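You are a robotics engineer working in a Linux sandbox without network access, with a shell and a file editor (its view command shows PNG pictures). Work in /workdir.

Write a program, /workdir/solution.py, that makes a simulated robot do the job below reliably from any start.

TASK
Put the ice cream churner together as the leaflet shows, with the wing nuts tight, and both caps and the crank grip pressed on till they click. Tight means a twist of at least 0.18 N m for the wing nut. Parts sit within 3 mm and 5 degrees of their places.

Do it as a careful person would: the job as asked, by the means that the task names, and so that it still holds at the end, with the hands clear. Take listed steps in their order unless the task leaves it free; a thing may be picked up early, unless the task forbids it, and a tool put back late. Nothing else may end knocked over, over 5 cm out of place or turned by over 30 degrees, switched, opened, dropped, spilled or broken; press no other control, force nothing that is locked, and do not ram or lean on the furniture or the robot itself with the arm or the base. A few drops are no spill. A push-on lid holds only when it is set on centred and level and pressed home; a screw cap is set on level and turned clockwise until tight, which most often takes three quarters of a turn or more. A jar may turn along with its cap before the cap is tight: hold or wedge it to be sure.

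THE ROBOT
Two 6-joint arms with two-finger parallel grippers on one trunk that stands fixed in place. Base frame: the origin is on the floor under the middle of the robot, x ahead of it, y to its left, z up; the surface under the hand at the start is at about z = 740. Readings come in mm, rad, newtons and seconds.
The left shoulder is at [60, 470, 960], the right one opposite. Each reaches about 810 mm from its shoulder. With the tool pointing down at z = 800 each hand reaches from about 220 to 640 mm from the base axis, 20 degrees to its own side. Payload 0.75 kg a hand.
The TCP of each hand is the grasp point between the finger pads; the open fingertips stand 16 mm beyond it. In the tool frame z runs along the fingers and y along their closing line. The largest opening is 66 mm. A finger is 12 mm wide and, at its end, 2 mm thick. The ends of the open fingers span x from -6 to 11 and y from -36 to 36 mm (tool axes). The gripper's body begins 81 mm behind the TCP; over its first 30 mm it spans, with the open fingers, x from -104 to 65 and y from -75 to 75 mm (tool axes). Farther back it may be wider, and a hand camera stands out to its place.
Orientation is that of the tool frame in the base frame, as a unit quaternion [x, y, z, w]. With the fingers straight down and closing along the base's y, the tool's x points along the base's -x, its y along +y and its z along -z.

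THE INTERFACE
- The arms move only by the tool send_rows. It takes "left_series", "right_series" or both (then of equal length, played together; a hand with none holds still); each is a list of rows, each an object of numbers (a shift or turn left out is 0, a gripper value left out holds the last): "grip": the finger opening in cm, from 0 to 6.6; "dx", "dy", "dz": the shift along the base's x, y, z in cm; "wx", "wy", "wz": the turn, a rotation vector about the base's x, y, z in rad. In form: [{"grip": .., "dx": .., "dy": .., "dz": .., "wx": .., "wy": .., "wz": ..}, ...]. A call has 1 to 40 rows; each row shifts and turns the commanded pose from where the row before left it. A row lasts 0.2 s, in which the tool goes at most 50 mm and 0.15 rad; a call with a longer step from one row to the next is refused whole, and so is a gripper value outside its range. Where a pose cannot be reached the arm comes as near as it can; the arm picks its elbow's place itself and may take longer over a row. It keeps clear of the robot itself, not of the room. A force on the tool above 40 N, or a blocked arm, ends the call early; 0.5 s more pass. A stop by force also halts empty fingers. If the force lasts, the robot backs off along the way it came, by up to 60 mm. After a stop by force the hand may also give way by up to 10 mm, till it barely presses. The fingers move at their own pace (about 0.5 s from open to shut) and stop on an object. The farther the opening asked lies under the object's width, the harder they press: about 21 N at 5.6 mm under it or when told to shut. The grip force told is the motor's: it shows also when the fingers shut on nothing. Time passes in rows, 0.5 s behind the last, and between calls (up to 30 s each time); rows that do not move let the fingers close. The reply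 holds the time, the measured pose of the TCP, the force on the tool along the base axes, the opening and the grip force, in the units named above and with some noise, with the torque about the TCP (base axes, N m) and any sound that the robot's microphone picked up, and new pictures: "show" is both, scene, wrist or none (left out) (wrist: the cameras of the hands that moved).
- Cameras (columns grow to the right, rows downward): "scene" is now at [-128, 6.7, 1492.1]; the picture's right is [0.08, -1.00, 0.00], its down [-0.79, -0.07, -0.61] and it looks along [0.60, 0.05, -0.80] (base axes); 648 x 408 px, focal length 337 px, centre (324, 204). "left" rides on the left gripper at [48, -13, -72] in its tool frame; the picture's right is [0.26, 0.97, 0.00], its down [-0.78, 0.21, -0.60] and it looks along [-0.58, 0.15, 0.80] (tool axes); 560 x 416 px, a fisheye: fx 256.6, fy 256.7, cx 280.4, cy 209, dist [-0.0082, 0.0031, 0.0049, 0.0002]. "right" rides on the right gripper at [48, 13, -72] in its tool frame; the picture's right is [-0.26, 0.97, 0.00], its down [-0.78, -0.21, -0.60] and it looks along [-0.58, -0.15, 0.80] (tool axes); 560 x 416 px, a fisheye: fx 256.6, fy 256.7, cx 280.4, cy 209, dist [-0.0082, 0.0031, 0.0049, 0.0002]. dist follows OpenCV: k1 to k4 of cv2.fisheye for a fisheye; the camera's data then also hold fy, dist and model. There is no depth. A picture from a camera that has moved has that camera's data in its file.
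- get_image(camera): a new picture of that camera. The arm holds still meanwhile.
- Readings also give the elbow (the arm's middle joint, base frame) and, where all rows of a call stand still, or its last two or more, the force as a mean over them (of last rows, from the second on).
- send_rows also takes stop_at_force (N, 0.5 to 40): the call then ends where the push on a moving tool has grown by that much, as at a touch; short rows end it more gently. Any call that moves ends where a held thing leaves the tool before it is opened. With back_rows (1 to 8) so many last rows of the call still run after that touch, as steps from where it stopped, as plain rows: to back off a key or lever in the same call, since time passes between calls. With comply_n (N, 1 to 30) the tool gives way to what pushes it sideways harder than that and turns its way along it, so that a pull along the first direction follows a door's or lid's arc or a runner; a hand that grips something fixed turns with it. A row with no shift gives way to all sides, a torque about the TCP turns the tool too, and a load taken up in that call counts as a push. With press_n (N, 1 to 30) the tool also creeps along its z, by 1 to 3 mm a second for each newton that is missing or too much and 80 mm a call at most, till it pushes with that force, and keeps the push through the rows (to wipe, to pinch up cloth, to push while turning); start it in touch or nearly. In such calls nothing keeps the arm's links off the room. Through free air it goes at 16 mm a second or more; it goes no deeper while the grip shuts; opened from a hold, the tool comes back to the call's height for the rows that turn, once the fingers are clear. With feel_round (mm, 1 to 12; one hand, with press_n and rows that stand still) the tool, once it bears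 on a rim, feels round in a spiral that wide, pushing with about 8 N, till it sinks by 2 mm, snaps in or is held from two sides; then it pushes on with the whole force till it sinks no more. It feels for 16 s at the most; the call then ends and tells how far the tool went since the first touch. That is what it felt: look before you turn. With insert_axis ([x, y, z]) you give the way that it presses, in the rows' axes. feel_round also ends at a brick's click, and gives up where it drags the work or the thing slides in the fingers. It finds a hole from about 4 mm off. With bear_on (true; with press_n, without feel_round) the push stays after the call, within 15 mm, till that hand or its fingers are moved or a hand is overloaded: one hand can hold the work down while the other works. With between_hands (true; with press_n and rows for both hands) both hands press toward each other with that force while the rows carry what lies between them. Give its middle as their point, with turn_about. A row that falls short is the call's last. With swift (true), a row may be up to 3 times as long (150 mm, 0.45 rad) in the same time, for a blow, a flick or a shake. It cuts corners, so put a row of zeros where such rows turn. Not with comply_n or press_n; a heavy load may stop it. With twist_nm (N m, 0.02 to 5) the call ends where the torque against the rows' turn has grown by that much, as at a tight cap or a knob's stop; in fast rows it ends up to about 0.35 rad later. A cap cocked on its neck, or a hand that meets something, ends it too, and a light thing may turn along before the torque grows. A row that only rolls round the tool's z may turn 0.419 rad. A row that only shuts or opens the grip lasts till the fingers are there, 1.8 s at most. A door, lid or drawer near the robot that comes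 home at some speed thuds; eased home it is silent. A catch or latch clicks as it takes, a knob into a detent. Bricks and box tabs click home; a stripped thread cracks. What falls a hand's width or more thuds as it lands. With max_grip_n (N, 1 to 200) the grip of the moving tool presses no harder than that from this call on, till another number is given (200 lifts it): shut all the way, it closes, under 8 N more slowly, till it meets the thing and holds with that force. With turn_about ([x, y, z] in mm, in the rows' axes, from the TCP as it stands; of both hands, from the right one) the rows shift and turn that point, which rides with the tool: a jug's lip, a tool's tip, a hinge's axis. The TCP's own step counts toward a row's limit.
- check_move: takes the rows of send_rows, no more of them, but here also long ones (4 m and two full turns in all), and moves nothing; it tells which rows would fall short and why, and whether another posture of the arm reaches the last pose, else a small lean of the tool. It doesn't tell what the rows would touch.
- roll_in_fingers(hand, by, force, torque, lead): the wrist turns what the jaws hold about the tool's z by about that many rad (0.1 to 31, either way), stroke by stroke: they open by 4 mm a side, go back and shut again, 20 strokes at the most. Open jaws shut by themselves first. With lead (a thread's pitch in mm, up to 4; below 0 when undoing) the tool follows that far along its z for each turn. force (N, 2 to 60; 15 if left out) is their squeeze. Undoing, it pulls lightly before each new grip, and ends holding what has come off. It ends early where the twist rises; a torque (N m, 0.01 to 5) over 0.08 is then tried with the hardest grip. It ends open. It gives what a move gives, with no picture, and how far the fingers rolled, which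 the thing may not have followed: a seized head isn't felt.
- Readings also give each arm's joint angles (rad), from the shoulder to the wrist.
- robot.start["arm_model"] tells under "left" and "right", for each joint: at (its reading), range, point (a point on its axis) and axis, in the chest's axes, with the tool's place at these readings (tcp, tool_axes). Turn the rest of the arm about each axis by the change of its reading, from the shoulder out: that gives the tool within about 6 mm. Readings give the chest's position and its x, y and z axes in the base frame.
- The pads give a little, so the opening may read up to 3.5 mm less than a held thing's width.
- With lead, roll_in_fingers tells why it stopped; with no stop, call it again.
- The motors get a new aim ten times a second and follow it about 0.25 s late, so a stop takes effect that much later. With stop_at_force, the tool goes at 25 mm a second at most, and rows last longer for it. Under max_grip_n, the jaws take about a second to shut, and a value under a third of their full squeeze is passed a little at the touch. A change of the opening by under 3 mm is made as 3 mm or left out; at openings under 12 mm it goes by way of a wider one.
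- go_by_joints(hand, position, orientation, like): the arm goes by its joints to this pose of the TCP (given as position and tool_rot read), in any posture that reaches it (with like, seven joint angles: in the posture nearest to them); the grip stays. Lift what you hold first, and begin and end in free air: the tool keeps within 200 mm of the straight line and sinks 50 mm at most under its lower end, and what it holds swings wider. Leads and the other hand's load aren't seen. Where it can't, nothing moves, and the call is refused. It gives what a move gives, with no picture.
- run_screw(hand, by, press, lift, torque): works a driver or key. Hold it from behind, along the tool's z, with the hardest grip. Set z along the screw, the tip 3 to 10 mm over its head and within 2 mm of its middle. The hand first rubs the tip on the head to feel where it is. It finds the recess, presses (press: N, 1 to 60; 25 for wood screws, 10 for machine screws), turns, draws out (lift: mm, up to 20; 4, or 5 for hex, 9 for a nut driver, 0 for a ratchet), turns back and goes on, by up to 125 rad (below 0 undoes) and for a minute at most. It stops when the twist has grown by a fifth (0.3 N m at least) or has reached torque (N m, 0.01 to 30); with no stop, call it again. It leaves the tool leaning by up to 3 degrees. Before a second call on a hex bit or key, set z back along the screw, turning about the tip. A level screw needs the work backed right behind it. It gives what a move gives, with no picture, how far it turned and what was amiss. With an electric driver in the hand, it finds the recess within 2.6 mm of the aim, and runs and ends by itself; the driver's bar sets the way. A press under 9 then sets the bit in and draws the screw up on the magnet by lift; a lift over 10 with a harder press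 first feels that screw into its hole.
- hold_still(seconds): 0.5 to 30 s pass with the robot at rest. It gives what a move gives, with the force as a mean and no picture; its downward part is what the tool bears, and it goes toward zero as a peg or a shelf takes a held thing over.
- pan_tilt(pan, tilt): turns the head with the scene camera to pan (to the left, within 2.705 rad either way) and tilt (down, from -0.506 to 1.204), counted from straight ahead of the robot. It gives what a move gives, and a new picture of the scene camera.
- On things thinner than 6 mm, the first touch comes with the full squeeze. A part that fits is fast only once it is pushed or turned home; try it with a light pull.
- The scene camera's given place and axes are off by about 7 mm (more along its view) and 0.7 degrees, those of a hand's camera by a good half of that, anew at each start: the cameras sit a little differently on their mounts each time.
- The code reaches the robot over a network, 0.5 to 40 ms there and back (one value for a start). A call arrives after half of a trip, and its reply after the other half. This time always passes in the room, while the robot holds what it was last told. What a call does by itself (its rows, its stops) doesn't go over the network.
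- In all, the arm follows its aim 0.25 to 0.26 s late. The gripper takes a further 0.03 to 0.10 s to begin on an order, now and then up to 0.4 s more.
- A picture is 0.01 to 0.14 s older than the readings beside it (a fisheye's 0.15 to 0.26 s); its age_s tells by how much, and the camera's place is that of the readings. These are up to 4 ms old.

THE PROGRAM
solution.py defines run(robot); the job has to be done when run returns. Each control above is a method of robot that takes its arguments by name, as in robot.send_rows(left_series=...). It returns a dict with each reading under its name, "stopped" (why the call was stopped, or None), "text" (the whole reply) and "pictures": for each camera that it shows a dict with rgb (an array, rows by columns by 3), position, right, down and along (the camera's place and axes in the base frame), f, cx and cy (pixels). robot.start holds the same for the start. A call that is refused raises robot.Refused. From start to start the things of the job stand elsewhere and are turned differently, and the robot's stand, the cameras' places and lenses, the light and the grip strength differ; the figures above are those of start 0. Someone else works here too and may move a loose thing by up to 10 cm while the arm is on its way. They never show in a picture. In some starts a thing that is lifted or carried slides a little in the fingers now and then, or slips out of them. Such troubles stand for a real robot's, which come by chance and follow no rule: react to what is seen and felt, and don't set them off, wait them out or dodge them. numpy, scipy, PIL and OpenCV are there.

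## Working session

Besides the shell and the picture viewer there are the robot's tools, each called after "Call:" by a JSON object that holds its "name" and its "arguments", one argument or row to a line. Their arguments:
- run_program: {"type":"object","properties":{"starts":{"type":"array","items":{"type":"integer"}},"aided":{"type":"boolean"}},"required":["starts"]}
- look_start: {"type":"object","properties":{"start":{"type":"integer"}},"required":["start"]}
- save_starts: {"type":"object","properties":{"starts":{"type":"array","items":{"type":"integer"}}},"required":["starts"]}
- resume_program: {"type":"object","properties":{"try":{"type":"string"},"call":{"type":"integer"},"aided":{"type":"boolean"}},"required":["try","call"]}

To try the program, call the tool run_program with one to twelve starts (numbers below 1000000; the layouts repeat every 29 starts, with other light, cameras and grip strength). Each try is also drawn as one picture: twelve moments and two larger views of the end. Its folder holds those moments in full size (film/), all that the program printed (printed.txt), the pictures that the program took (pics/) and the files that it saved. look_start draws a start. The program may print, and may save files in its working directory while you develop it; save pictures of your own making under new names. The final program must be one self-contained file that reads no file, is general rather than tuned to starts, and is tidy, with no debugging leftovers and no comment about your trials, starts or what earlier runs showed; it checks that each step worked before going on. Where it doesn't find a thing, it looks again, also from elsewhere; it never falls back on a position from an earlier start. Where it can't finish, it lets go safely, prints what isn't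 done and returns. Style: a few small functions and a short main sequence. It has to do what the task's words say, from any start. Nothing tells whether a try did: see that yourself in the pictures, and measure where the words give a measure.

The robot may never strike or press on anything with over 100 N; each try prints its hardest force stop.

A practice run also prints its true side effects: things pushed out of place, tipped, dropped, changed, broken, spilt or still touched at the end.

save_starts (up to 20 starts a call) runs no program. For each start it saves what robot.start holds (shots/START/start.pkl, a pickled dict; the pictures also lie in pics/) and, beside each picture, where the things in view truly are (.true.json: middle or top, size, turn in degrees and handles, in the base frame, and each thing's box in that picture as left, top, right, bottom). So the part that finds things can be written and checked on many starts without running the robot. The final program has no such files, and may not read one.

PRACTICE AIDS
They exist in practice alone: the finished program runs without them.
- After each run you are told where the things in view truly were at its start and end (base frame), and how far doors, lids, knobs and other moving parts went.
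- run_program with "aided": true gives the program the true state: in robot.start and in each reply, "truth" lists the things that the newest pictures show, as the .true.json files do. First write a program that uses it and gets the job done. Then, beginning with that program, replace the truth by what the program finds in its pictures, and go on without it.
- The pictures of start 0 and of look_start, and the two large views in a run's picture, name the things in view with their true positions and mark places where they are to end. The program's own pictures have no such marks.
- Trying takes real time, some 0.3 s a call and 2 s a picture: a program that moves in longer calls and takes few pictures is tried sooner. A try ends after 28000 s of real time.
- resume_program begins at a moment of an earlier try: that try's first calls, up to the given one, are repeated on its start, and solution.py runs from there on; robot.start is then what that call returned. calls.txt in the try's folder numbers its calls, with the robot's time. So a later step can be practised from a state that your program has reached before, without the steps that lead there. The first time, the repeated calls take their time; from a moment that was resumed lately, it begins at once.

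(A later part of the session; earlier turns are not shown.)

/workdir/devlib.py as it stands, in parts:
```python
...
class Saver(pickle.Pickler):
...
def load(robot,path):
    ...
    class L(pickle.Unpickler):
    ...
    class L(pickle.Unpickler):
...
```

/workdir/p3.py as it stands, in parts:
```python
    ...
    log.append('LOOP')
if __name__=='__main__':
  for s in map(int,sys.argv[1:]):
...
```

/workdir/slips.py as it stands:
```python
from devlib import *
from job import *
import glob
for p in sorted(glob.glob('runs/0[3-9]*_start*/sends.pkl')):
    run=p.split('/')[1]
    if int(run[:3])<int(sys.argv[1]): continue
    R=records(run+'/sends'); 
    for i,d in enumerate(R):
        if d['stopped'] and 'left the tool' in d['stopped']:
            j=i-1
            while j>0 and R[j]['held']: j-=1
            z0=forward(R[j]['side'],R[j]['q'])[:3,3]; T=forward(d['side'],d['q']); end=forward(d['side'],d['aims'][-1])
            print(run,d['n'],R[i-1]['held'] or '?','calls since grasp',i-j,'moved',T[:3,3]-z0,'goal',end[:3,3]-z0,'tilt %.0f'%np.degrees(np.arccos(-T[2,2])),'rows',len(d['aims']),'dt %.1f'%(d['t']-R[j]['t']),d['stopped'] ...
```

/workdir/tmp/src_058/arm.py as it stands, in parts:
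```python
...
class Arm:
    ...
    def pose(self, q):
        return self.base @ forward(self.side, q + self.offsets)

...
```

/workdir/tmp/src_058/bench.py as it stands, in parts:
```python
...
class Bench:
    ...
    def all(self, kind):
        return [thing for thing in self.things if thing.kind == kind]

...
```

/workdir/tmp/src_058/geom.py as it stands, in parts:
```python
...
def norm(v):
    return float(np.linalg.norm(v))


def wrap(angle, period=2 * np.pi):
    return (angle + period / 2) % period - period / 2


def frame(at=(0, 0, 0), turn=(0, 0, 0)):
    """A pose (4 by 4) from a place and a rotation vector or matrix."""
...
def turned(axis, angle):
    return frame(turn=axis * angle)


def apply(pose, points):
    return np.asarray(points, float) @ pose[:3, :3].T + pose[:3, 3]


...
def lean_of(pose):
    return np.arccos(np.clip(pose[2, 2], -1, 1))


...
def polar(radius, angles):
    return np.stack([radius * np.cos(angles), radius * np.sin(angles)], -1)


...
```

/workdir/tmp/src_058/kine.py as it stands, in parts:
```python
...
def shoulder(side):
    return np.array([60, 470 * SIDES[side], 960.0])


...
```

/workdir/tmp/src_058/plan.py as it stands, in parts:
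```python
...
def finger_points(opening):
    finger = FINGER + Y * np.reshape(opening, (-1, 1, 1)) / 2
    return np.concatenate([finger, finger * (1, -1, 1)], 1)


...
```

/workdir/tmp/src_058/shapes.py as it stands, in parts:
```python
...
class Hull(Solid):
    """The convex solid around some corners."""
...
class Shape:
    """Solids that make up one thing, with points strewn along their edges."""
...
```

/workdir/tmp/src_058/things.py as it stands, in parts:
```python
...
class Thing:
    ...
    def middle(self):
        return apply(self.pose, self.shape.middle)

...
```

View /workdir/runs/059_start55/film.png

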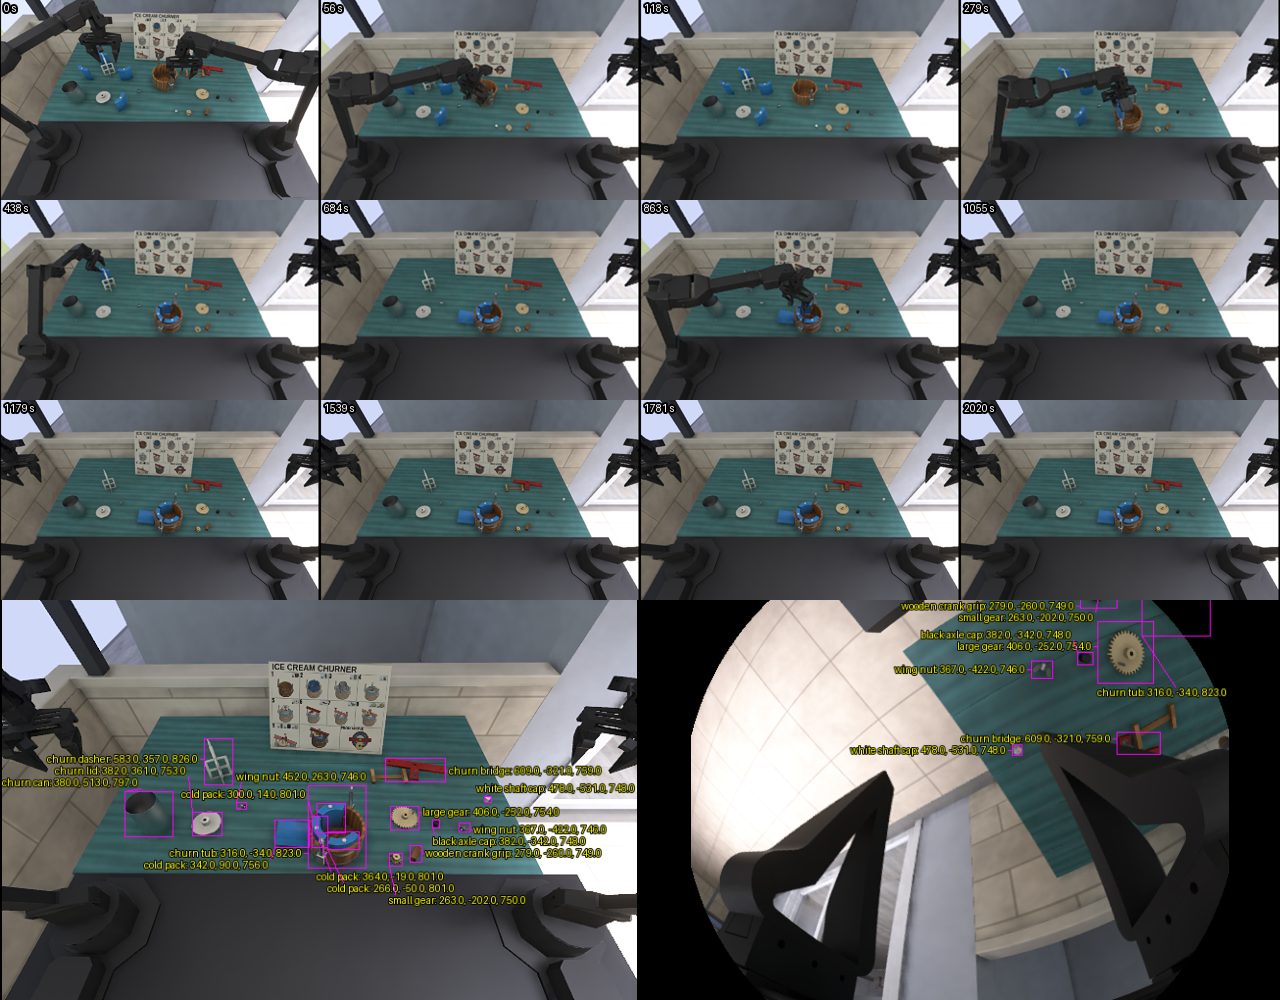

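```bash
cd /workdir && export OMP_NUM_THREADS=1 OPENBLAS_NUM_THREADS=1; python3 slips.py 37 | cut -c1-220; cat v.py; cat src/hand.py; cat src/kine.py
```

```text
046_start5 130 ? calls since grasp 1 moved [-0.81 -0.39  0.41] goal [ 5.15 -1.96 11.2 ] tilt 18 rows 2 dt 1.5 stopped in row 2 (left hand): the held thing left the tool;  | 
049_start10 230 ? calls since grasp 1 moved [-2.62  3.53 54.61] goal [  1.7    9.47 112.99] tilt 21 rows 15 dt 2.1 stopped in row 6 (left hand): the held thing left the tool;  | 
050_start10 302 ? calls since grasp 1 moved [  4.85  70.59 100.  ] goal [  8.09  67.21 115.8 ] tilt 2 rows 18 dt 4.2 stopped in row 17 (left hand): the held thing left the tool; | 
052_start47 165 pack calls since grasp 3 moved [-19.4    8.62  89.59] goal [-104.14 -381.46  124.61] tilt 8 rows 48 dt 4.6 stopped in row 4 (left hand): the held thing left the tool;  | 
052_start49 875 large gear calls since grasp 3 moved [-0.22 39.7  40.33] goal [-191.87  329.83  210.27] tilt 3 rows 40 dt 5.2 stopped in row 8 (right hand): the held thing left the tool; | 
052_start50 489 bridge calls since grasp 3 moved [-23.9   22.11  91.71] goal [-278.62  226.65  199.38] tilt 13 rows 29 dt 5.2 stopped in row 8 (right hand): the held thing left the tool; | 
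052_start51 217 pack calls since grasp 3 moved [-11.99   9.79  69.31] goal [-179.27 -349.17  182.67] tilt 9 rows 46 dt 4.2 stopped in row 6 (left hand): the held thing left the tool;  | 
052_start51 362 ? calls since grasp 1 moved [-15.17   6.07  65.68] goal [-28.35  13.36 107.15] tilt 9 rows 16 dt 2.4 stopped in row 7 (left hand): the held thing left the tool;  | 
058_start47 292 ? calls since grasp 1 moved [-6.99 -9.41 36.89] goal [-50.19 -87.91 110.35] tilt 25 rows 29 dt 2.6 stopped in row 9 (left hand): the held thing left the tool;  | 
059_start52 50 can calls since grasp 3 moved [-28.17  41.19 139.79] goal [112.46 504.59  32.53] tilt 3 rows 43 dt 4.9 stopped in row 7 (left hand): the held thing left the tool;  | 
059_start54 116 nut calls since grasp 3 moved [ 154.4  -271.82   23.9 ] goal [ 163.53 -266.87   36.25] tilt 4 rows 27 dt 8.7 stopped in row 26 (right hand): the held thing left the tool | 
059_start55 207 ? calls since grasp 1 moved [-0.2  -0.46 19.3 ] goal [ 1.35  4.15 44.56] tilt 41 rows 5 dt 1.9 stopped in row 5 (right hand): the held thing left the tool; | 
059_start58 300 pack calls since grasp 3 moved [ -86.38 -119.91  213.3 ] goal [ -93.52 -110.56  182.29] tilt 31 rows 26 dt 7.2 stopped in row 15 (right hand): the held thing left the tool | 
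# v.py RUN KINDS CALLS... : overlay of the believed poses on logged views
from devlib import *
from calib import draw,sheet
from job import *
V=views(sys.argv[1]); kinds=sys.argv[2].split(',')
if len(sys.argv)<4: print([(n,v.held) for n,v in V.items()]); sys.exit()
ims=[]
for n in sys.argv[3:]:
    v=V[int(n)]; items=[]
    T=[(k,p) for k,p in v.things if k==kinds[0]]
    k,p=min(T,key=lambda t:norm(t[1][:3,3]-v.tool[:3,3]))
    if v.held==k: p=v.tool@inv(v.hold)
    items=[(SHAPES[k],p)]
    A=v.pixels(apply(p,SHAPES[k].points)); c=(A.min(0)+A.max(0))/2; r=(A.max(0)-A.min(0)).max()/2+int(os.environ.get('PAD',25)); size=int(os.environ.get('SIZE',520))
    items+=[(SHAPES[k],v.tool@inv(v.hold) if v.held==k else p) for k,p in v.things if k in kinds[1:]]
    s=size/(2*r); lo=c-r
    im=cv2.warpAffine(v.rgb[...,::-1].copy(),np.array([[s,0,-lo[0]*s],[0,s,-lo[1]*s]]),(size,size),flags=cv2.INTER_CUBIC)
    if not os.environ.get('RAW'):
      for (S,p),col in zip(items,[(255,0,255),(0,255,255),(0,255,0),(255,255,0),(0,0,255)]*5):
        for q in v.pixels(apply(p,S.points[visible_edges(v,S,p,[o for o in items if o[1] is not p],3000)])): cv2.circle(im,tuple(np.round((q-lo)*s*16).astype(int)),12,col,-1,cv2.LINE_AA,4)
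    cv2.putText(im,n,(4,14),0,0.5,(0,255,255),1); ims.append(im)
sheet(ims,cols=min(3,len(ims)))
from shapes import *
from kine import *


# ---------------------------------------------------------------- the hand (tool frame)

PINCH, TIPS = np.array([2.7, 0, 13.0]), np.array([2.7, 0, 16.6])
WEDGE = [(7.6, 0, 16.7), (-2.1, 0, 16.5), (-27.4, 6.9, -53.2), (17.2, 5.6, -35), (7.6, 1.7, 16.7),
         (-2.1, 1.7, 16.5), (17.7, 24.7, -35), (-27.4, 24, -53.2)]
KNUCKLE = [(x, y, z) for y in (6, 26.5) for x, z in
           ((17.5, -36), (24, -45), (25.5, -52), (22, -58), (18, -81), (-22, -81), (-27.4, -56))]


def camera_mount(side):
    s = SIDES[side]
    axes = np.array([[0.2565 * s, 0.9666, 0], [-0.7757, 0.2057 * s, -0.5966], [-0.5766, 0.1531 * s, 0.8025]])
    return frame((48.3, -12.8 * s, -72.1), Rotation.from_matrix(axes.T).as_matrix())


def both_fingers(corners, opening):
    return [(np.array(corners) + Y * opening / 2) * (1, s, 1) for s in (1, -1)]


@cache
def fingers(opening, piece=tuple(WEDGE)):
    return Shape(*[Hull(corners) for corners in both_fingers(piece, opening)], spacing=1.2)


def mask_fingers(view, mount, opening):
    """Marks the pixels that show the fingers as not clear."""
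    for piece in (WEDGE, KNUCKLE):
        points = fingers(round(opening), tuple(piece)).points
        for finger in (points[points[:, 1] >= 0], points[points[:, 1] <= 0]):
            view.cover(apply(view.pose @ inv(mount), finger))
from geom import *


# ---------------------------------------------------------------- kinematics

SIDES = {"left": 1, "right": -1}
UPPER, FORE, HAND = np.array([59.55, 0, 300]), 300.0, 199.75
LOWEST = np.array([-2.6, -1.5, 0.40, -2.0, 0.15, -2.95])
HIGHEST = np.array([2.6, 1.24, 2.9, 2.0, 2.1, 2.95])


def shoulder(side):
    return np.array([60, 470 * SIDES[side], 960.0])


def links(side, q):
    """The frames of the six joints and of the tool."""
    steps = ((shoulder(side), Z, q[0]), (0 * X, Y, q[1]), (UPPER, Y, q[2] - np.pi / 2), (0 * X, X, q[3]),
             (FORE * X, Y, q[4]), (0 * X, X, q[5]), (HAND * X, Y, np.pi / 2))
    frames = [np.eye(4)]
    for at, axis, angle in steps:
        frames.append(frames[-1] @ frame(at, axis * angle))
    return frames[1:]


def forward(side, q):
    return links(side, q)[-1]


def jacobian(side, q):
    *joints, tool = links(side, q)
    axes = [joint[:3, i] for joint, i in zip(joints, (2, 1, 1, 0, 1, 0))]
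    return np.array([np.r_[np.cross(a, tool[:3, 3] - j[:3, 3]), a] for a, j in zip(axes, joints)]).T


def backward(side, tools):
    """The joint angles for one tool pose or an array of them, with the elbow up and the wrist bent down."""
    x, y, z = np.moveaxis(tools[..., :3, 3] - HAND * tools[..., :3, 2] - shoulder(side), -1, 0)
    upper, crank, span = norm(UPPER), np.arctan2(UPPER[0], UPPER[2]), np.sqrt(x * x + y * y + z * z)
    lift = np.arccos(np.clip((upper ** 2 + span ** 2 - FORE ** 2) / (2 * upper * span), -1, 1))
    fold = np.arccos(np.clip((upper ** 2 + FORE ** 2 - span ** 2) / (2 * upper * FORE), -1, 1))
    q = [np.arctan2(y, x), np.arctan2(np.hypot(x, y), z) - lift - crank, np.pi - fold + crank]
    c0, s0, c, s = np.cos(q[0]), np.sin(q[0]), np.sin(q[1] + q[2]), -np.cos(q[1] + q[2])
    forearm = np.moveaxis([[c0 * c, s0 * c, -s], [-s0, c0, 0 * s], [c0 * s, s0 * s, c]], (0, 1), (-2, -1))
    m = forearm @ tools[..., :3, :3]
    return np.stack(q + [np.arctan2(m[..., 1, 2], -m[..., 2, 2]), np.arccos(np.clip(m[..., 0, 2], -1, 1)),
                         np.arctan2(m[..., 0, 1], -m[..., 0, 0])], -1)


def leeway(q):
    """How far a posture is from the nearest joint limit (rad, below zero if beyond it)."""
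    return np.minimum(q - LOWEST, HIGHEST - q).min(-1)


def tool_pose(at, heading, tilt=0.0, roll=0.0):
    """The tool pointing down, tilted toward the heading, then rolled about its own axis."""
    return frame(at, Z * heading) @ turned(Y, np.pi - tilt) @ turned(Z, roll)
```

```bash
cd /workdir && export OMP_NUM_THREADS=1 OPENBLAS_NUM_THREADS=1; PAD=60 python3 v.py 059_start58 pack 344 359 374 388 428 441
```

```text
(no output)
```

View /workdir/tmp/a.png

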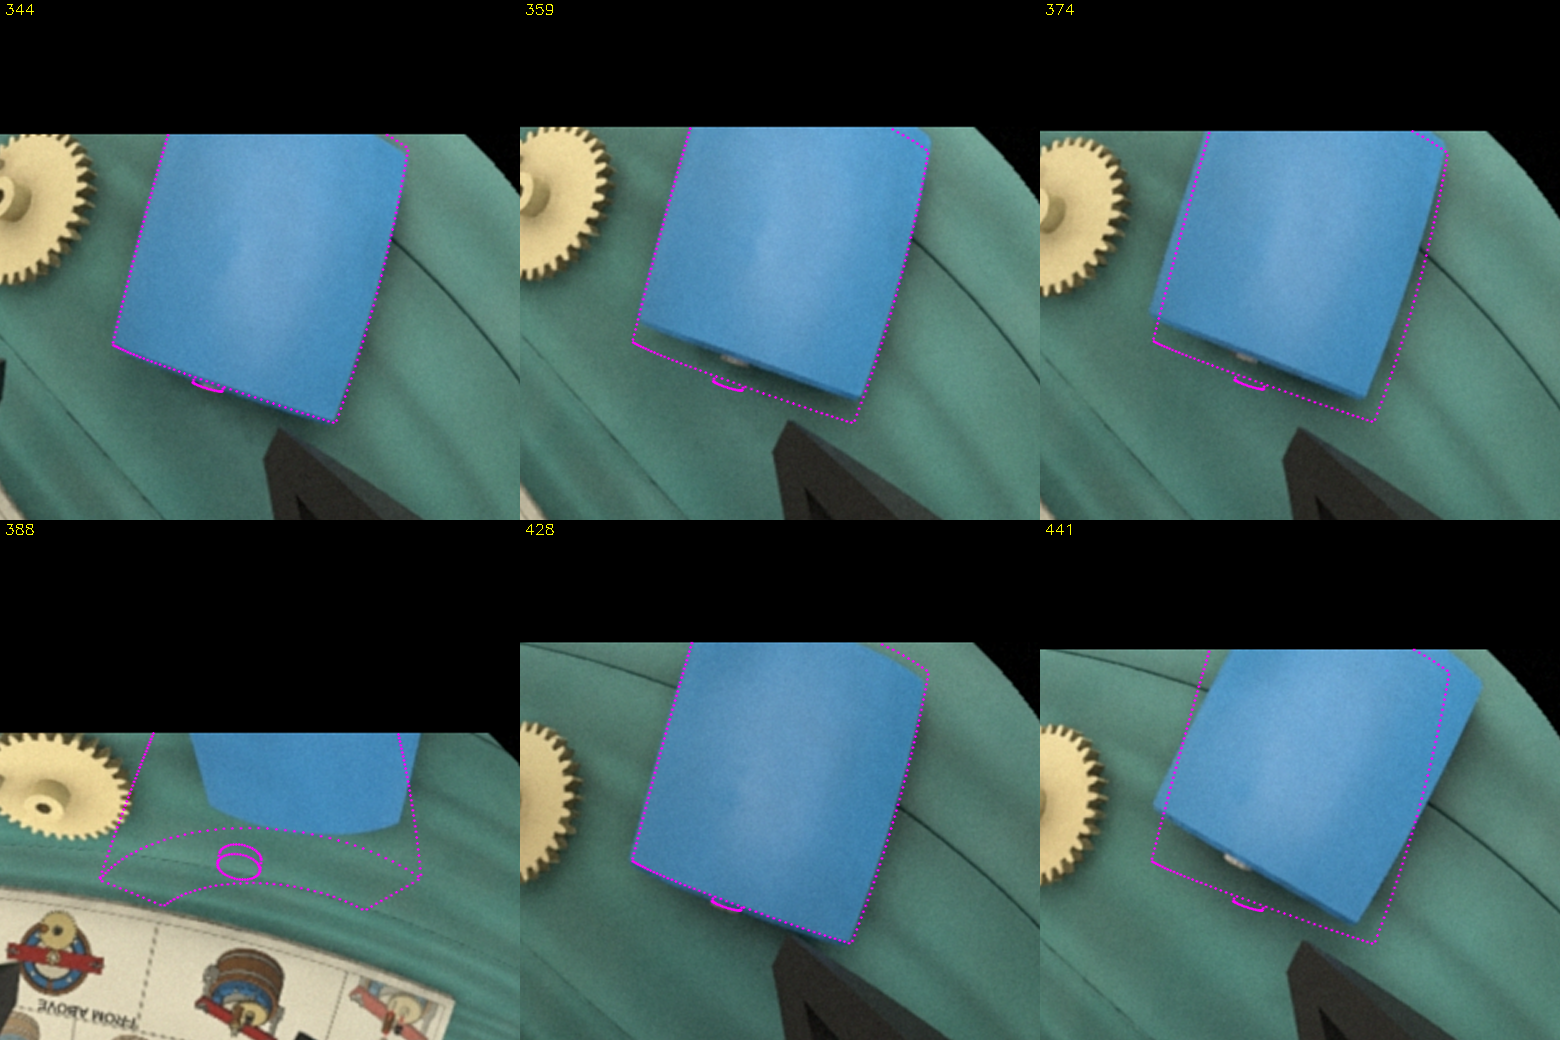

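```bash
cd /workdir && export OMP_NUM_THREADS=1 OPENBLAS_NUM_THREADS=1; cat > l1.py <<'E'
from devlib import *
from job import *
import glob,re
seen=set()
for p in sorted(glob.glob('runs/0[4-9]*_start*/m*.state'),key=lambda p:(p.split('/')[1],int(re.findall(r'm(\d+)\.state',p)[0]))):
    name=p[5:-6]
    try: _,b=load(None,name)
    except Exception as e: continue
    for t in b.all('pack'):
        if lean_of(t.pose)>0.7:
            key=(name.split('/')[0],tuple(np.round(t.middle[:2]/40)))
            if key in seen: continue
            seen.add(key)
            top=apply(t.pose,STUB)
            print(name,'belly' if t.pose[2,0]>0 else 'back','mid',t.middle,'axis heading %.0f'%np.degrees(np.arctan2(-t.pose[1,2],-t.pose[0,2])),'roll %.1f'%np.degrees(np.arcsin(t.pose[2,1])),'low %.1f'%(apply(t.pose,t.shape.points)[:,2].min()-740),
              [(a.side[0],round(norm((top-shoulder(a.side))[:2])),round(np.degrees(wrap(np.arctan2(-t.pose[1,2],-t.pose[0,2])-np.arctan2(*(top-shoulder(a.side))[1::-1]),2*np.pi)))) for a in b.arms])
E
python3 l1.py; grep -h "  stub\|^raising\|did not stand" runs/0[45]*/printed.txt | cut -c1-100 | head -120; cat src/fit.py
```

```text
040_start35/m594 back mid [524.75 345.03 755.75] axis heading -143 roll 0.0 low 0.0 [('l', 513, -133), ('r', 983, 158)]
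042_start42/m275 back mid [517.44 481.55 755.75] axis heading -41 roll 0.0 low 0.0 [('l', 423, -47), ('r', 1070, -108)]
043_start10/m105 back mid [574.46 149.21 755.75] axis heading -97 roll 0.0 low 0.0 [('l', 588, -70), ('r', 846, -149)]
043_start10/m105 belly mid [698.98 263.28 755.75] axis heading 119 roll 0.0 low 0.0 [('l', 708, 140), ('r', 957, 73)]
043_start10/m105 back mid [319.37 392.4  755.75] axis heading -36 roll 0.0 low -0.0 [('l', 226, -23), ('r', 917, -112)]
043_start5/m106 back mid [442.87 306.08 755.75] axis heading -51 roll 0.0 low 0.0 [('l', 375, -32), ('r', 887, -118)]
043_start5/m106 belly mid [571.44 516.2  755.75] axis heading -179 roll 0.0 low 0.0 [('l', 562, 176), ('r', 1134, 120)]
043_start5/m106 belly mid [300.29 600.16 755.75] axis heading -32 roll 0.0 low 0.0 [('l', 253, -70), ('r', 1114, -112)]
044_start5/m113 back mid [450.7  335.25 755.15] axis heading 11 roll 3.5 low -1.1 [('l', 373, 34), ('r', 866, -55)]
044_start5/m113 belly mid [571.44 516.2  755.75] axis heading -179 roll 0.0 low 0.0 [('l', 562, 176), ('r', 1134, 120)]
044_start5/m113 belly mid [300.29 600.16 755.75] axis heading -32 roll 0.0 low 0.0 [('l', 253, -70), ('r', 1114, -112)]
044_start5/m167 belly mid [299.9  598.84 755.73] axis heading -32 roll 1.6 low -0.9 [('l', 251, -69), ('r', 1112, -111)]
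044_start5/m167 back mid [423.83 262.65 755.27] axis heading 20 roll -3.3 low -1.0 [('l', 389, 55), ('r', 784, -46)]
044_start5/m214 belly mid [553.52 498.04 755.51] axis heading -165 roll -1.3 low -1.1 [('l', 542, -169), ('r', 1120, 134)]
047_start5/m117 back mid [460.34 347.17 755.  ] axis heading -7 roll -3.3 low -1.0 [('l', 371, 12), ('r', 895, -73)]
047_start5/m117 belly mid [571.44 516.2  755.75] axis heading -179 roll 0.0 low 0.0 [('l', 562, 176), ('r', 1134, 120)]
047_start5/m117 belly mid [300.29 600.16 755.75] axis heading -32 roll 0.0 low 0.0 [('l', 253, -70), ('r', 1114, -112)]
047_start5/m128 belly mid [595.08 564.2  755.03] axis heading 137 roll -0.9 low -1.3 [('l', 574, 131), ('r', 1153, 77)]
047_start5/m139 belly mid [345.47 635.34 754.17] axis heading -78 roll 4.7 low -4.2 [('l', 348, -116), ('r', 1185, -155)]
047_start5/m154 belly mid [356.38 615.64 754.12] axis heading -82 roll 0.2 low -2.1 [('l', 349, -116), ('r', 1170, -158)]
049_start10/m105 back mid [574.46 149.21 755.75] axis heading -97 roll 0.0 low 0.0 [('l', 588, -70), ('r', 846, -149)]
049_start10/m105 belly mid [698.98 263.28 755.75] axis heading 119 roll 0.0 low 0.0 [('l', 708, 140), ('r', 957, 73)]
049_start10/m105 back mid [319.37 392.4  755.75] axis heading -36 roll 0.0 low -0.0 [('l', 226, -23), ('r', 917, -112)]
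049_start10/m271 back mid [574.1  130.55 755.98] axis heading -96 roll 3.6 low 0.1 [('l', 595, -66), ('r', 831, -147)]
049_start10/m282 belly mid [743.47 260.35 754.77] axis heading 91 roll 0.2 low -1.1 [('l', 731, 111), ('r', 966, 46)]
050_start10/m289 belly mid [697.83 263.13 755.75] axis heading 120 roll -0.4 low -0.2 [('l', 707, 140), ('r', 957, 73)]
050_start10/m289 back mid [574.1  130.55 755.98] axis heading -96 roll 3.6 low 0.1 [('l', 595, -66), ('r', 831, -147)]
050_start10/m343 belly mid [701.02 263.2  755.76] axis heading 117 roll 0.3 low -0.2 [('l', 709, 138), ('r', 957, 71)]
050_start10/m343 back mid [602.1  292.61 755.23] axis heading -115 roll -4.2 low -1.2 [('l', 579, -102), ('r', 983, -170)]
052_start47/m206 back mid [368.54 374.73 755.14] axis heading 52 roll 3.7 low -1.3 [('l', 310, 78), ('r', 853, -18)]
052_start47/m317 back mid [374.89 381.04 753.47] axis heading 52 roll 3.3 low -2.9 [('l', 313, 76), ('r', 861, -18)]
052_start47/m339 back mid [380.41 388.25 753.49] axis heading 52 roll 3.2 low -2.9 [('l', 315, 75), ('r', 870, -18)]
052_start51/m258 back mid [440.25 277.54 755.24] axis heading 155 roll -3.6 low -1.1 [('l', 474, -178), ('r', 842, 96)]
052_start51/m349 back mid [411.6  293.02 753.49] axis heading 155 roll -3.5 low -2.9 [('l', 442, -178), ('r', 841, 93)]
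052_start51/m403 back mid [375.66 315.49 756.74] axis heading 150 roll 3.8 low 0.1 [('l', 400, 176), ('r', 841, 85)]
058_start47/m275 back mid [368.54 374.73 755.14] axis heading 52 roll 3.7 low -1.3 [('l', 310, 78), ('r', 853, -18)]
059_start52/m383 back mid [418.68 227.68 755.82] axis heading -73 roll 4.2 low -0.1 [('l', 396, -43), ('r', 819, -138)]
059_start52/m410 back mid [473.6  214.21 754.83] axis heading -125 roll -2.4 low -1.1 [('l', 492, -99), ('r', 848, 176)]
059_start52/m413 back mid [478.76 223.54 754.13] axis heading -125 roll -3.1 low -1.8 [('l', 492, -100), ('r', 858, 176)]
059_start55/m249 back mid [340.09  89.36 755.94] axis heading 84 roll 3.4 low 0.1 [('l', 510, 141), ('r', 581, 22)]
059_start55/m305 back mid [339.87  89.05 755.99] axis heading 84 roll 0.7 low 0.2 [('l', 510, 142), ('r', 580, 23)]
059_start58/m341 belly mid [548.46 132.51 756.32] axis heading -155 roll -2.4 low -1.3 [('l', 620, -124), ('r', 819, 155)]
059_start58/m425 belly mid [525.6  131.01 756.32] axis heading -166 roll -2.8 low -1.5 [('l', 608, -134), ('r', 799, 144)]
raising 0.9533668006623114 [np.int64(7), np.int64(79)] 0
raising inf [np.int64(0), np.int64(0)] 0
raising inf [np.int64(0), np.int64(0)] 0
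raising inf [np.int64(0), np.int64(0)] 0
raising inf [np.int64(0), np.int64(0)] 0
raising inf [np.int64(0), np.int64(0)] 0
raising inf [np.int64(0), np.int64(0)] 0
raising 0.7302927433209309 [np.int64(1), np.int64(31)] 0
  stub 123 8.5 [-0.89  0.32 -2.55] 32.1
TROUBLE the pack did not stand up 130
raising inf [np.int64(0), np.int64(0)] 0
raising inf [np.int64(0), np.int64(0)] 0
raising inf [np.int64(0), np.int64(0)] 0
raising inf [np.int64(0), np.int64(0)] 0
raising inf [np.int64(0), np.int64(0)] 0
raising inf [np.int64(0), np.int64(0)] 0
raising inf (np.int64(0), np.int64(0)) left
raising inf (np.int64(0), np.int64(0)) left
raising inf (np.int64(0), np.int64(0)) left
raising inf (np.int64(0), np.int64(0)) left
raising inf (np.int64(0), np.int64(0)) left
raising 0.5 (np.int64(0), np.int64(6)) left
  stub 148 0.0 [ 0.31  0.92 -2.76] 25.1
raising inf (np.int64(0), np.int64(0)) left
raising inf (np.int64(0), np.int64(0)) left
raising 0.5 (np.int64(0), np.int64(6)) left
raising 0.5 (np.int64(0), np.int64(6)) left
  stub 148 8.8 [-1.23  0.16 -2.93] 31.9
raising 1.04 (np.int64(6), np.int64(7)) left
  stub 229 8.9 [ 1.99 -0.01 -1.66] 25.9
raising inf (np.int64(0), np.int64(0)) left
raising inf (np.int64(0), np.int64(0)) left
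raising inf (np.int64(0), np.int64(0)) left
raising inf (np.int64(0), np.int64(0)) left
raising inf (np.int64(0), np.int64(0)) left
raising inf (np.int64(0), np.int64(0)) left
raising inf (np.int64(0), np.int64(0)) left
raising inf (np.int64(0), np.int64(0)) left
raising inf (np.int64(0), np.int64(0)) left
raising inf (np.int64(0), np.int64(0)) left
raising inf (np.int64(0), np.int64(0)) left
raising 2.01 (np.int64(0), np.int64(53)) left
  stub 281 8.6 [ 0.8  -1.29 -4.44] 25.9
raising 2.74 (np.int64(9), np.int64(0)) left
  stub 301 8.9 [ 0.95 -0.22 -2.55] 26.3
raising 1.47 (np.int64(4), np.int64(16)) left
  stub 355 8.9 [ 1.48  0.88 -1.71] 26.0
raising inf (np.int64(0), np.int64(0)) left
raising 1.1 (np.int64(3), np.int64(4)) left
  stub 288 0.0 [-0.33  0.88 -2.77] 18.0
raising 1.1 (np.int64(3), np.int64(4)) left
  stub 303 0.0 [ 0.53  1.02 -4.18] 17.9
raising 1.1 (np.int64(3), np.int64(4)) left
  stub 314 0.0 [ 2.05 -1.39 -3.4 ] 17.1
raising 1.1 (np.int64(3), np.int64(4)) left
  stub 325 0.0 [ 0.24  1.32 -3.5 ] 18.1
raising 1.25 (np.int64(4), np.int64(4)) left
  stub 336 0.0 [ 1.24 -0.11 -3.75] 17.8
raising 1.33 (np.int64(7), np.int64(4)) left
  stub 347 0.0 [ 0.75  1.15 -3.28] 18.1
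raising 1.32 (np.int64(7), np.int64(4)) left
  stub 362 0.0 [ 0.58  1.17 -3.23] 18.1
raising 1.31 (np.int64(7), np.int64(4)) left
  stub 373 0.0 [ 1.88 -1.31 -3.53] 17.6
raising 1.57 (np.int64(10), np.int64(4)) left
  stub 388 0.0 [ 1.43 -0.03 -3.22] 18.1
raising 1.57 (np.int64(10), np.int64(4)) left
  stub 402 0.0 [-0.29  0.16 -3.01] 18.5
raising 1.57 (np.int64(10), np.int64(4)) left
  stub 417 0.0 [ 1.6  -1.17 -2.9 ] 17.6
raising 1.6 (np.int64(7), np.int64(4)) left
  stub 429 0.0 [ 1.41 -0.76 -3.35] 16.8
raising 1.82 (np.int64(0), np.int64(8)) left
  stub 325 0.0 [ 4.19  0.67 -4.64] 25.3
raising 1.82 (np.int64(0), np.int64(8)) left
raising 1.79 (np.int64(0), np.int64(8)) left
  stub 343 0.0 [ 3.97  0.39 -4.24] 26.1
raising 1.79 (np.int64(0), np.int64(8)) left
raising 1.78 (np.int64(3), np.int64(8)) left
  stub 361 8.9 [ 2.73  0.75 -5.28] 32.7
raising 1.7 (np.int64(0), np.int64(2)) left
  stub 415 0.0 [ 3.86 -0.15 -3.97] 25.3
raising 1.7 (np.int64(0), np.int64(2)) left
raising 1.71 (np.int64(3), np.int64(2)) left
  stub 433 8.9 [ 2.97 -0.99 -4.33] 32.9
raising 1.1 (np.int64(3), np.int64(4)) left
raising 1.79 (np.int64(0), np.int64(22)) left
  stub 291 8.7 [ 0.74 -0.03 -2.5 ] 22.8
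raising 1.86 (np.int64(0), np.int64(28)) left
  stub 341 0.0 [-0.82 -0.13 -2.37] 18.5
raising 1.86 (np.int64(0), np.int64(28)) left
raising 1.32 (np.int64(0), np.int64(16)) left
  stub 356 9.0 [ 1.62 -0.28 -3.3 ] 22.8
raising inf (np.int64(0), np.int64(0)) left
raising 1.09 (np.int64(0), np.int64(4)) left
raising 1.09 (np.int64(0), np.int64(4)) left
  stub 425 8.8 [ 0.95 -1.12 -3.83] 33.1
raising inf (np.int64(0), np.int64(0)) left
raising inf (np.int64(0), np.int64(0)) left
raising inf (np.int64(0), np.int64(0)) left
raising inf (np.int64(0), np.int64(0)) left
raising inf (np.int64(0), np.int64(0)) left
raising inf (np.int64(0), np.int64(0)) left
raising inf (np.int64(0), np.int64(0)) left
raising inf (np.int64(0), np.int64(0)) left
raising inf (np.int64(0), np.int64(0)) left
raising inf (np.int64(0), np.int64(0)) left
raising inf (np.int64(0), np.int64(0)) left
raising inf (np.int64(0), np.int64(0)) left
raising inf (np.int64(0), np.int64(0)) left
raising 2.74 (np.int64(0), np.int64(70)) left
  stub 353 0.0 [ 0.46  1.16 -1.77] 25.5
raising 2.75 (np.int64(0), np.int64(70)) left
  stub 368 0.0 [ 0.65  0.01 -3.76] 25.5
raising 2.75 (np.int64(0), np.int64(70)) left
  stub 380 8.7 [-2.27  0.04 -2.91] 32.9
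Trying again: the pack did not stand up. @ 388
raising 2.81 (np.int64(0), np.int64(70)) left
  stub 435 0.0 [-0.85  0.59 -2.82] 25.3
raising 2.88 (np.int64(0), np.int64(70)) left
from view import *


# ---------------------------------------------------------------- fitting shapes to pictures

BINS = 8


def edge_maps(view):
    """Edge strength in per cent by direction, at the blurs 4, 2 and 1 px."""
    if view.maps is None:
        gx, gy = (cv2.Sobel(view.tone, -1, i, 1 - i) / 8 for i in (1, 0))
        xx, xy, yy = (gx * gx).sum(2), (gx * gy).sum(2), (gy * gy).sum(2)
        strength = np.sqrt(xx + yy) + 1e-6
        layers = []
        for c, s in polar(1, np.arange(BINS) * np.pi / BINS):
            aligned = np.float32((c * c * xx + 2 * c * s * xy + s * s * yy) / strength ** 2) ** 4
            layers.append(aligned * strength ** 2 / (strength ** 2 + 0.15) * view.clear)
        sharp = np.stack(layers, -1)
        sharp = 100 * sharp - 50 * cv2.blur(sharp, (9, 9))
        view.maps = {1: np.int8(sharp)}
        for blur in (2, 4):
            wide = cv2.dilate(sharp, np.ones((blur + 1, blur + 1)))
            view.maps[blur] = np.int8(cv2.GaussianBlur(wide, (0, 0), blur * 0.6))
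    return view.maps


class Trace:
    """The visible edge points of a posed shape, and how their pixels move with the pose."""

    def __init__(self, view, shape, pose, others=(), most=400):
        self.view, self.index = view, visible_edges(view, shape, pose, others, most)
        self.local, self.pieces = shape.points[self.index], shape.pieces[self.index]
        self.move_to(pose)

    def move_to(self, pose):
        points = apply(pose, self.local)
        self.pixels, self.normals, self.lengths = across(self.view, points, self.pieces @ pose[:3, :3].T)
        self.weights = np.minimum(self.lengths, 2 * np.median(self.lengths) if len(points) else 1)
        self.weights /= self.weights.sum() + 1e-9
        arms = points - pose[:3, 3]
        shifts = np.array([np.broadcast_to(e, arms.shape) for e in (X, Y, Z)] + [np.cross(e, arms) for e in (X, Y, Z)])
        self.motion = (self.view.pixels(points + 1e-3 * shifts) - self.pixels) / 1e-3
        self.slopes = np.einsum("knj,nj->nk", self.motion, self.normals)

    def scores(self, steps, blur):
        """How well the edges lie on the picture's after each of these steps."""
        maps = edge_maps(self.view)[blur]
        spots = np.float32(steps) @ np.float32(self.motion.reshape(6, -1)) + np.float32(self.pixels.ravel() + 0.5)
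        columns = np.clip(spots[:, 0::2], 0, maps.shape[1] - 1).astype(np.int32)
        rows = np.clip(spots[:, 1::2], 0, maps.shape[0] - 1).astype(np.int32)
        bins = np.round(np.arctan2(self.normals[:, 1], self.normals[:, 0]) * BINS / np.pi).astype(np.int32) % BINS
        return maps.take((rows * maps.shape[1] + columns) * BINS + bins) @ np.float32(self.weights)

    def misfits(self, reach):
        """For each point the offset of the nearest good edge, and the trust in it."""
        offsets, slope = contrast(self.view, self.pixels, self.normals, reach + 1)
        a, b, c = slope[:, :-2], slope[:, 1:-1], slope[:, 2:]
        places = offsets[1:-1] + 0.25 * (a - c) / np.minimum(a - 2 * b + c, -1e-6)
        trust = ((b > a) & (b >= c)) * b ** 2 / (b ** 2 + 0.1) / (1 + (2 * places / reach) ** 2) ** 2
        best = np.arange(len(trust)), trust.argmax(1)
        return places[best], trust[best]

    def evidence(self, reach):
        """What the edges tell about a step of the pose: the two sides of its normal equations."""
        misfit, trust = self.misfits(reach)
        weighted = self.slopes.T * trust * self.weights * 300
        return weighted @ self.slopes, weighted @ misfit


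def search(traces, spread, offset, rng):
    """The step within the spread that lays the edges best, by a population that narrows down."""
    stiffness = sum((t.slopes @ spread).T * t.weights @ (t.slopes @ spread) for t in traces) / len(traces)
    reach = np.sqrt(np.trace(stiffness))
    crowd = rng.standard_normal((int(np.clip(reach * 250, 600, 4000)), spread.shape[1])) * 1.2 - offset
    crowd[0] = 0
    for blur, jitter in ((4, 2.5), (4, 1.5), (2, 1.2), (2, 0.8), (1, 0.6), (1, 0.3))[0 if reach > 4 else 2:]:
        merit = sum(t.scores(crowd @ spread.T, blur) for t in traces) - ((crowd + offset) ** 2).sum(1) / 2
        best = crowd[np.argsort(-merit)[:len(crowd) // 12]]
        shape = np.linalg.cholesky(np.linalg.inv(stiffness / jitter ** 2 + 4 * np.eye(len(stiffness))))
        crowd = np.r_[best, np.repeat(best, 10, 0) + rng.standard_normal((10 * len(best), len(shape))) @ shape.T]
    return crowd[0]


class Fit:
    """The pose of a shape as one or more views show it.

    The spread says how far the guess may be off: six deviations, or the columns of a matrix.
    """

    def __init__(self, views, shape, guess, spread, others=(), wide=True):
        views = views if isinstance(views, list) else [views]
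        spread = np.diag(spread)[:, np.array(spread) > 0] if np.ndim(spread) == 1 else spread
        self.pose, self.score, self.seen, self.known = guess, 0.0, 0, np.zeros((6, 6))
        offset, rng = np.zeros(spread.shape[1]), np.random.default_rng(0)
        for reaches in ((), (), (2.5, 2), (1.5, 1.2, 1.2))[0 if wide else 2:]:
            traces = [t for t in (Trace(v, shape, self.pose, others) for v in views) if len(t.index) > 11]
            if not traces:
                return
            if not reaches:
                offset = offset + search(traces, spread, offset, rng)
                self.pose = nudged(guess, spread @ offset)
            for reach in reaches:
                offset = offset + self.refine(traces, spread, offset, reach)
                self.pose = nudged(guess, spread @ offset)
                for trace in traces:
                    trace.move_to(self.pose)
        self.score = np.mean([t.misfits(2.0)[1] @ t.weights for t in traces])
        self.seen, self.strain = sum(len(t.index) for t in traces), norm(offset)

    def refine(self, traces, spread, offset, reach):
        self.known, pull = map(sum, zip(*(trace.evidence(reach) for trace in traces)))
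        return np.linalg.solve(spread.T @ self.known @ spread + np.eye(len(offset)), spread.T @ pull - offset)


def camera_spread(view, pose, shift, swing):
    """The spread of a thing's seeming pose when the camera's own is unsure."""
    arm = pose[:3, 3] - view.pose[:3, 3]
    return np.array([np.r_[e * shift, 0, 0, 0] for e in (X, Y, Z)]
                    + [np.r_[np.cross(e, arm), e] * swing for e in (X, Y, Z)]).T
```

```bash
cd /workdir && export OMP_NUM_THREADS=1 OPENBLAS_NUM_THREADS=1; cat src/geom.py | sed -n 1,91p; cat > x1.py <<'E'
from devlib import *
from job import *
def sd(p):
    """signed distance (approx) to the pack"""
    r=np.hypot(p[...,0],p[...,1]); a=abs(np.arctan2(p[...,1],p[...,0]))
    d=np.stack([abs(r-56.5)-10.5, r*np.sin(a-np.radians(39.5)), abs(p[...,2]-48)-48],-1)
    return np.linalg.norm(np.maximum(d,0),axis=-1)+np.minimum(d.max(-1),0)
FINE=Shape(Hull(WEDGE),spacing=0.7).points
def fpts(op,s): return (FINE+Y*op/2)*(1,s,1)
def edge(s,phi,h,delta,rho,flip,up=0):
    P=frame((*polar(56.5,s*phi),h),Z*(s*phi-np.pi/2)); T=turned(Y,s*(np.pi/2+delta))@turned(Z,np.pi*flip)@frame(-PINCH)
    return P@turned(Z,s*rho)@frame(-Y*up)@T,P@T
def end(h,delta,eps,flip,up=0):
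    P=frame((56.5,0,h),Z*(-np.pi/2)); T=turned(Y,np.pi+delta)@turned(Z,np.pi*flip)@frame(-PINCH)
    return P@turned(X,-eps)@frame(Y*up)@T,P@T
BACK=frame((0,0,67))@turned(Y,np.pi/2); BELLY=frame((0,0,-35.5))@turned(Y,-np.pi/2)
def report(L,hold,op):
    tool=L@hold
    need=[next((o for o in np.arange(0,80,.5) if sd(apply(hold,fpts(o,s))).min()>0 and sd(apply(hold,fpts(o+6,s))).min()>0 and o>8),99) for s in (1,-1)]
    low=0 if tool[2,1]<0 else 1
    return 'tilt %2.0f need lo %.1f up %.1f tip %.1f body %.0f'%(np.degrees(np.arccos(-tool[2,2])),need[low],need[1-low],apply(tool,finger_points(op)[0])[:,2].min(),apply(tool,BODY)[:,2].min())
if __name__=='__main__':
    for phi,h in ((.45,80),(.5,80)):
      for delta in (.5,.8):
        for rho in (.3,.45,.6,.75):
            print('A',phi,delta,rho,[report(BACK,edge(1,phi,h,delta,rho,f)[0],40) for f in (0,1)])
    for h in (80,76,72):
      for eps in (.65,.8,.95):
        for delta in (0,.4):
            print('B',h,eps,delta,[report(BELLY,end(h,delta,eps,f,3)[0],44) for f in (0,1)])
E
python3 x1.py
```

```text
from collections import namedtuple
from contextlib import suppress
from functools import cache, cached_property
from itertools import cycle, product

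import cv2
import numpy as np
from numpy.linalg import inv
from scipy.spatial import ConvexHull
from scipy.spatial.transform import Rotation

X, Y, Z = np.eye(3)
TABLE = 740.0


# ---------------------------------------------------------------- geometry

def unit(v):
    return v / np.maximum(np.linalg.norm(v, axis=-1, keepdims=True), 1e-9)


def norm(v):
    return float(np.linalg.norm(v))


def wrap(angle, period=2 * np.pi):
    return (angle + period / 2) % period - period / 2


def frame(at=(0, 0, 0), turn=(0, 0, 0)):
    """A pose (4 by 4) from a place and a rotation vector or matrix."""
    pose = np.eye(4)
    turn = np.asarray(turn, float)
    pose[:3, :3] = turn if turn.ndim == 2 else cv2.Rodrigues(turn)[0]
    pose[:3, 3] = at
    return pose


def turned(axis, angle):
    return frame(turn=axis * angle)


def apply(pose, points):
    return np.asarray(points, float) @ pose[:3, :3].T + pose[:3, 3]


def rotvec(pose):
    return Rotation.from_matrix(pose[:3, :3]).as_rotvec()


def yaw_of(pose):
    return np.arctan2(pose[1, 0], pose[0, 0])


def lean_of(pose):
    return np.arccos(np.clip(pose[2, 2], -1, 1))


def upright(x, y, yaw=0.0, z=TABLE):
    return frame((x, y, z), Z * yaw)


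def nudged(pose, step):
    """The pose shifted by step[:3] and turned about its own origin by step[3:]."""
    return frame(pose[:3, 3] + step[:3], frame(turn=step[3:])[:3, :3] @ pose[:3, :3])


def gap(a, b):
    """The step that nudges pose a onto pose b."""
    return np.r_[b[:3, 3] - a[:3, 3], rotvec(b @ inv(a))]


def polar(radius, angles):
    return np.stack([radius * np.cos(angles), radius * np.sin(angles)], -1)


def circle(radius, count=32, at=(0, 0)):
    return polar(radius, np.arange(count) * 2 * np.pi / count) + at


def lattice(low, high, step):
    return np.stack(np.meshgrid(*[np.arange(a, b, step) for a, b in zip(low, high)], indexing="ij"), -1)


def level(points, z):
    return np.concatenate([points, np.full_like(points[..., :1], z)], -1)


def about(arm):
    """Turns a step about a point into the same step about an origin that lies arm before it."""
    return np.block([[np.eye(3), np.cross(np.eye(3), arm)], [np.zeros((3, 3)), np.eye(3)]])
A 0.45 0.5 0.3 ['tilt 53 need lo 23.0 up 27.5 tip -3.4 body 5', 'tilt 53 need lo 23.5 up 27.5 tip -3.6 body 7']
A 0.45 0.5 0.45 ['tilt 47 need lo 27.0 up 32.0 tip -1.6 body 20', 'tilt 47 need lo 27.5 up 32.5 tip -1.7 body 22']
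A 0.45 0.5 0.6 ['tilt 40 need lo 30.0 up 39.0 tip 0.7 body 31', 'tilt 40 need lo 30.5 up 39.5 tip 0.5 body 37']
A 0.45 0.5 0.75 ['tilt 35 need lo 32.5 up 55.0 tip 3.3 body 37', 'tilt 35 need lo 33.0 up 56.5 tip 3.0 body 45']
A 0.45 0.8 0.3 ['tilt 62 need lo 23.5 up 28.0 tip -3.8 body -12', 'tilt 62 need lo 24.0 up 28.0 tip -3.9 body -9']
A 0.45 0.8 0.45 ['tilt 57 need lo 27.0 up 32.5 tip -2.0 body -10', 'tilt 57 need lo 27.5 up 33.0 tip -2.1 body 4']
A 0.45 0.8 0.6 ['tilt 53 need lo 30.5 up 40.5 tip 0.2 body -7', 'tilt 53 need lo 31.0 up 41.0 tip 0.0 body 12']
A 0.45 0.8 0.75 ['tilt 50 need lo 33.0 up 58.5 tip 2.8 body -4', 'tilt 50 need lo 33.5 up 60.0 tip 2.6 body 17']
A 0.5 0.5 0.3 ['tilt 51 need lo 23.0 up 27.5 tip -1.6 body 11', 'tilt 51 need lo 23.5 up 27.5 tip -1.7 body 13']
A 0.5 0.5 0.45 ['tilt 44 need lo 26.0 up 32.0 tip 0.4 body 26', 'tilt 44 need lo 26.5 up 32.5 tip 0.2 body 28']
A 0.5 0.5 0.6 ['tilt 39 need lo 28.0 up 39.0 tip 2.8 body 34', 'tilt 39 need lo 28.5 up 39.5 tip 2.6 body 42']
A 0.5 0.5 0.75 ['tilt 34 need lo 30.0 up 55.0 tip 5.5 body 40', 'tilt 34 need lo 30.0 up 56.5 tip 5.3 body 48']
A 0.5 0.8 0.3 ['tilt 60 need lo 23.5 up 28.0 tip -1.9 body -10', 'tilt 60 need lo 24.0 up 28.0 tip -2.1 body -3']
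A 0.5 0.8 0.45 ['tilt 55 need lo 26.0 up 32.5 tip 0.0 body -8', 'tilt 55 need lo 26.5 up 33.0 tip -0.2 body 10']
A 0.5 0.8 0.6 ['tilt 52 need lo 28.5 up 40.5 tip 2.3 body -5', 'tilt 52 need lo 29.0 up 41.0 tip 2.1 body 15']
A 0.5 0.8 0.75 ['tilt 49 need lo 30.5 up 58.5 tip 5.0 body -2', 'tilt 49 need lo 30.5 up 60.0 tip 4.8 body 20']
B 80 0.65 0 ['tilt 53 need lo 41.5 up 26.0 tip 2.3 body 18', 'tilt 53 need lo 41.5 up 26.0 tip 2.3 body 18']
B 80 0.65 0.4 ['tilt 56 need lo 42.5 up 28.0 tip 1.4 body 6', 'tilt 56 need lo 41.0 up 28.5 tip 1.3 body 8']
B 80 0.8 0 ['tilt 44 need lo 43.0 up 32.0 tip 3.9 body 35', 'tilt 44 need lo 43.0 up 32.0 tip 3.9 body 35']
B 80 0.8 0.4 ['tilt 49 need lo 43.5 up 34.5 tip 2.9 body 22', 'tilt 49 need lo 43.0 up 35.0 tip 2.8 body 23']
B 80 0.95 0 ['tilt 36 need lo 43.5 up 40.5 tip 5.9 body 53', 'tilt 36 need lo 43.5 up 40.5 tip 5.9 body 53']
B 80 0.95 0.4 ['tilt 41 need lo 44.0 up 44.0 tip 4.8 body 37', 'tilt 41 need lo 44.5 up 44.5 tip 4.6 body 39']
B 76 0.65 0 ['tilt 53 need lo 45.5 up 26.0 tip 2.3 body 18', 'tilt 53 need lo 45.5 up 26.0 tip 2.3 body 18']
B 76 0.65 0.4 ['tilt 56 need lo 47.5 up 28.0 tip 1.4 body 6', 'tilt 56 need lo 45.5 up 28.5 tip 1.3 body 8']
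B 76 0.8 0 ['tilt 44 need lo 48.5 up 32.0 tip 3.9 body 35', 'tilt 44 need lo 48.5 up 32.0 tip 3.9 body 35']
B 76 0.8 0.4 ['tilt 49 need lo 49.0 up 34.5 tip 2.9 body 22', 'tilt 49 need lo 48.0 up 35.0 tip 2.8 body 23']
B 76 0.95 0 ['tilt 36 need lo 50.5 up 40.5 tip 5.9 body 53', 'tilt 36 need lo 50.5 up 40.5 tip 5.9 body 53']
B 76 0.95 0.4 ['tilt 41 need lo 50.5 up 44.0 tip 4.8 body 37', 'tilt 41 need lo 50.0 up 44.5 tip 4.6 body 39']
B 72 0.65 0 ['tilt 53 need lo 50.5 up 26.0 tip 2.3 body 18', 'tilt 53 need lo 50.5 up 26.0 tip 2.3 body 18']
B 72 0.65 0.4 ['tilt 56 need lo 53.0 up 28.0 tip 1.4 body 6', 'tilt 56 need lo 51.0 up 28.5 tip 1.3 body 8']
B 72 0.8 0 ['tilt 44 need lo 54.0 up 32.0 tip 3.9 body 35', 'tilt 44 need lo 54.0 up 32.0 tip 3.9 body 35']
B 72 0.8 0.4 ['tilt 49 need lo 55.0 up 34.5 tip 2.9 body 22', 'tilt 49 need lo 53.5 up 35.0 tip 2.8 body 23']
B 72 0.95 0 ['tilt 36 need lo 56.0 up 40.5 tip 5.9 body 53', 'tilt 36 need lo 56.0 up 40.5 tip 5.9 body 53']
B 72 0.95 0.4 ['tilt 41 need lo 56.5 up 44.0 tip 4.8 body 37', 'tilt 41 need lo 56.5 up 44.5 tip 4.6 body 39']
```

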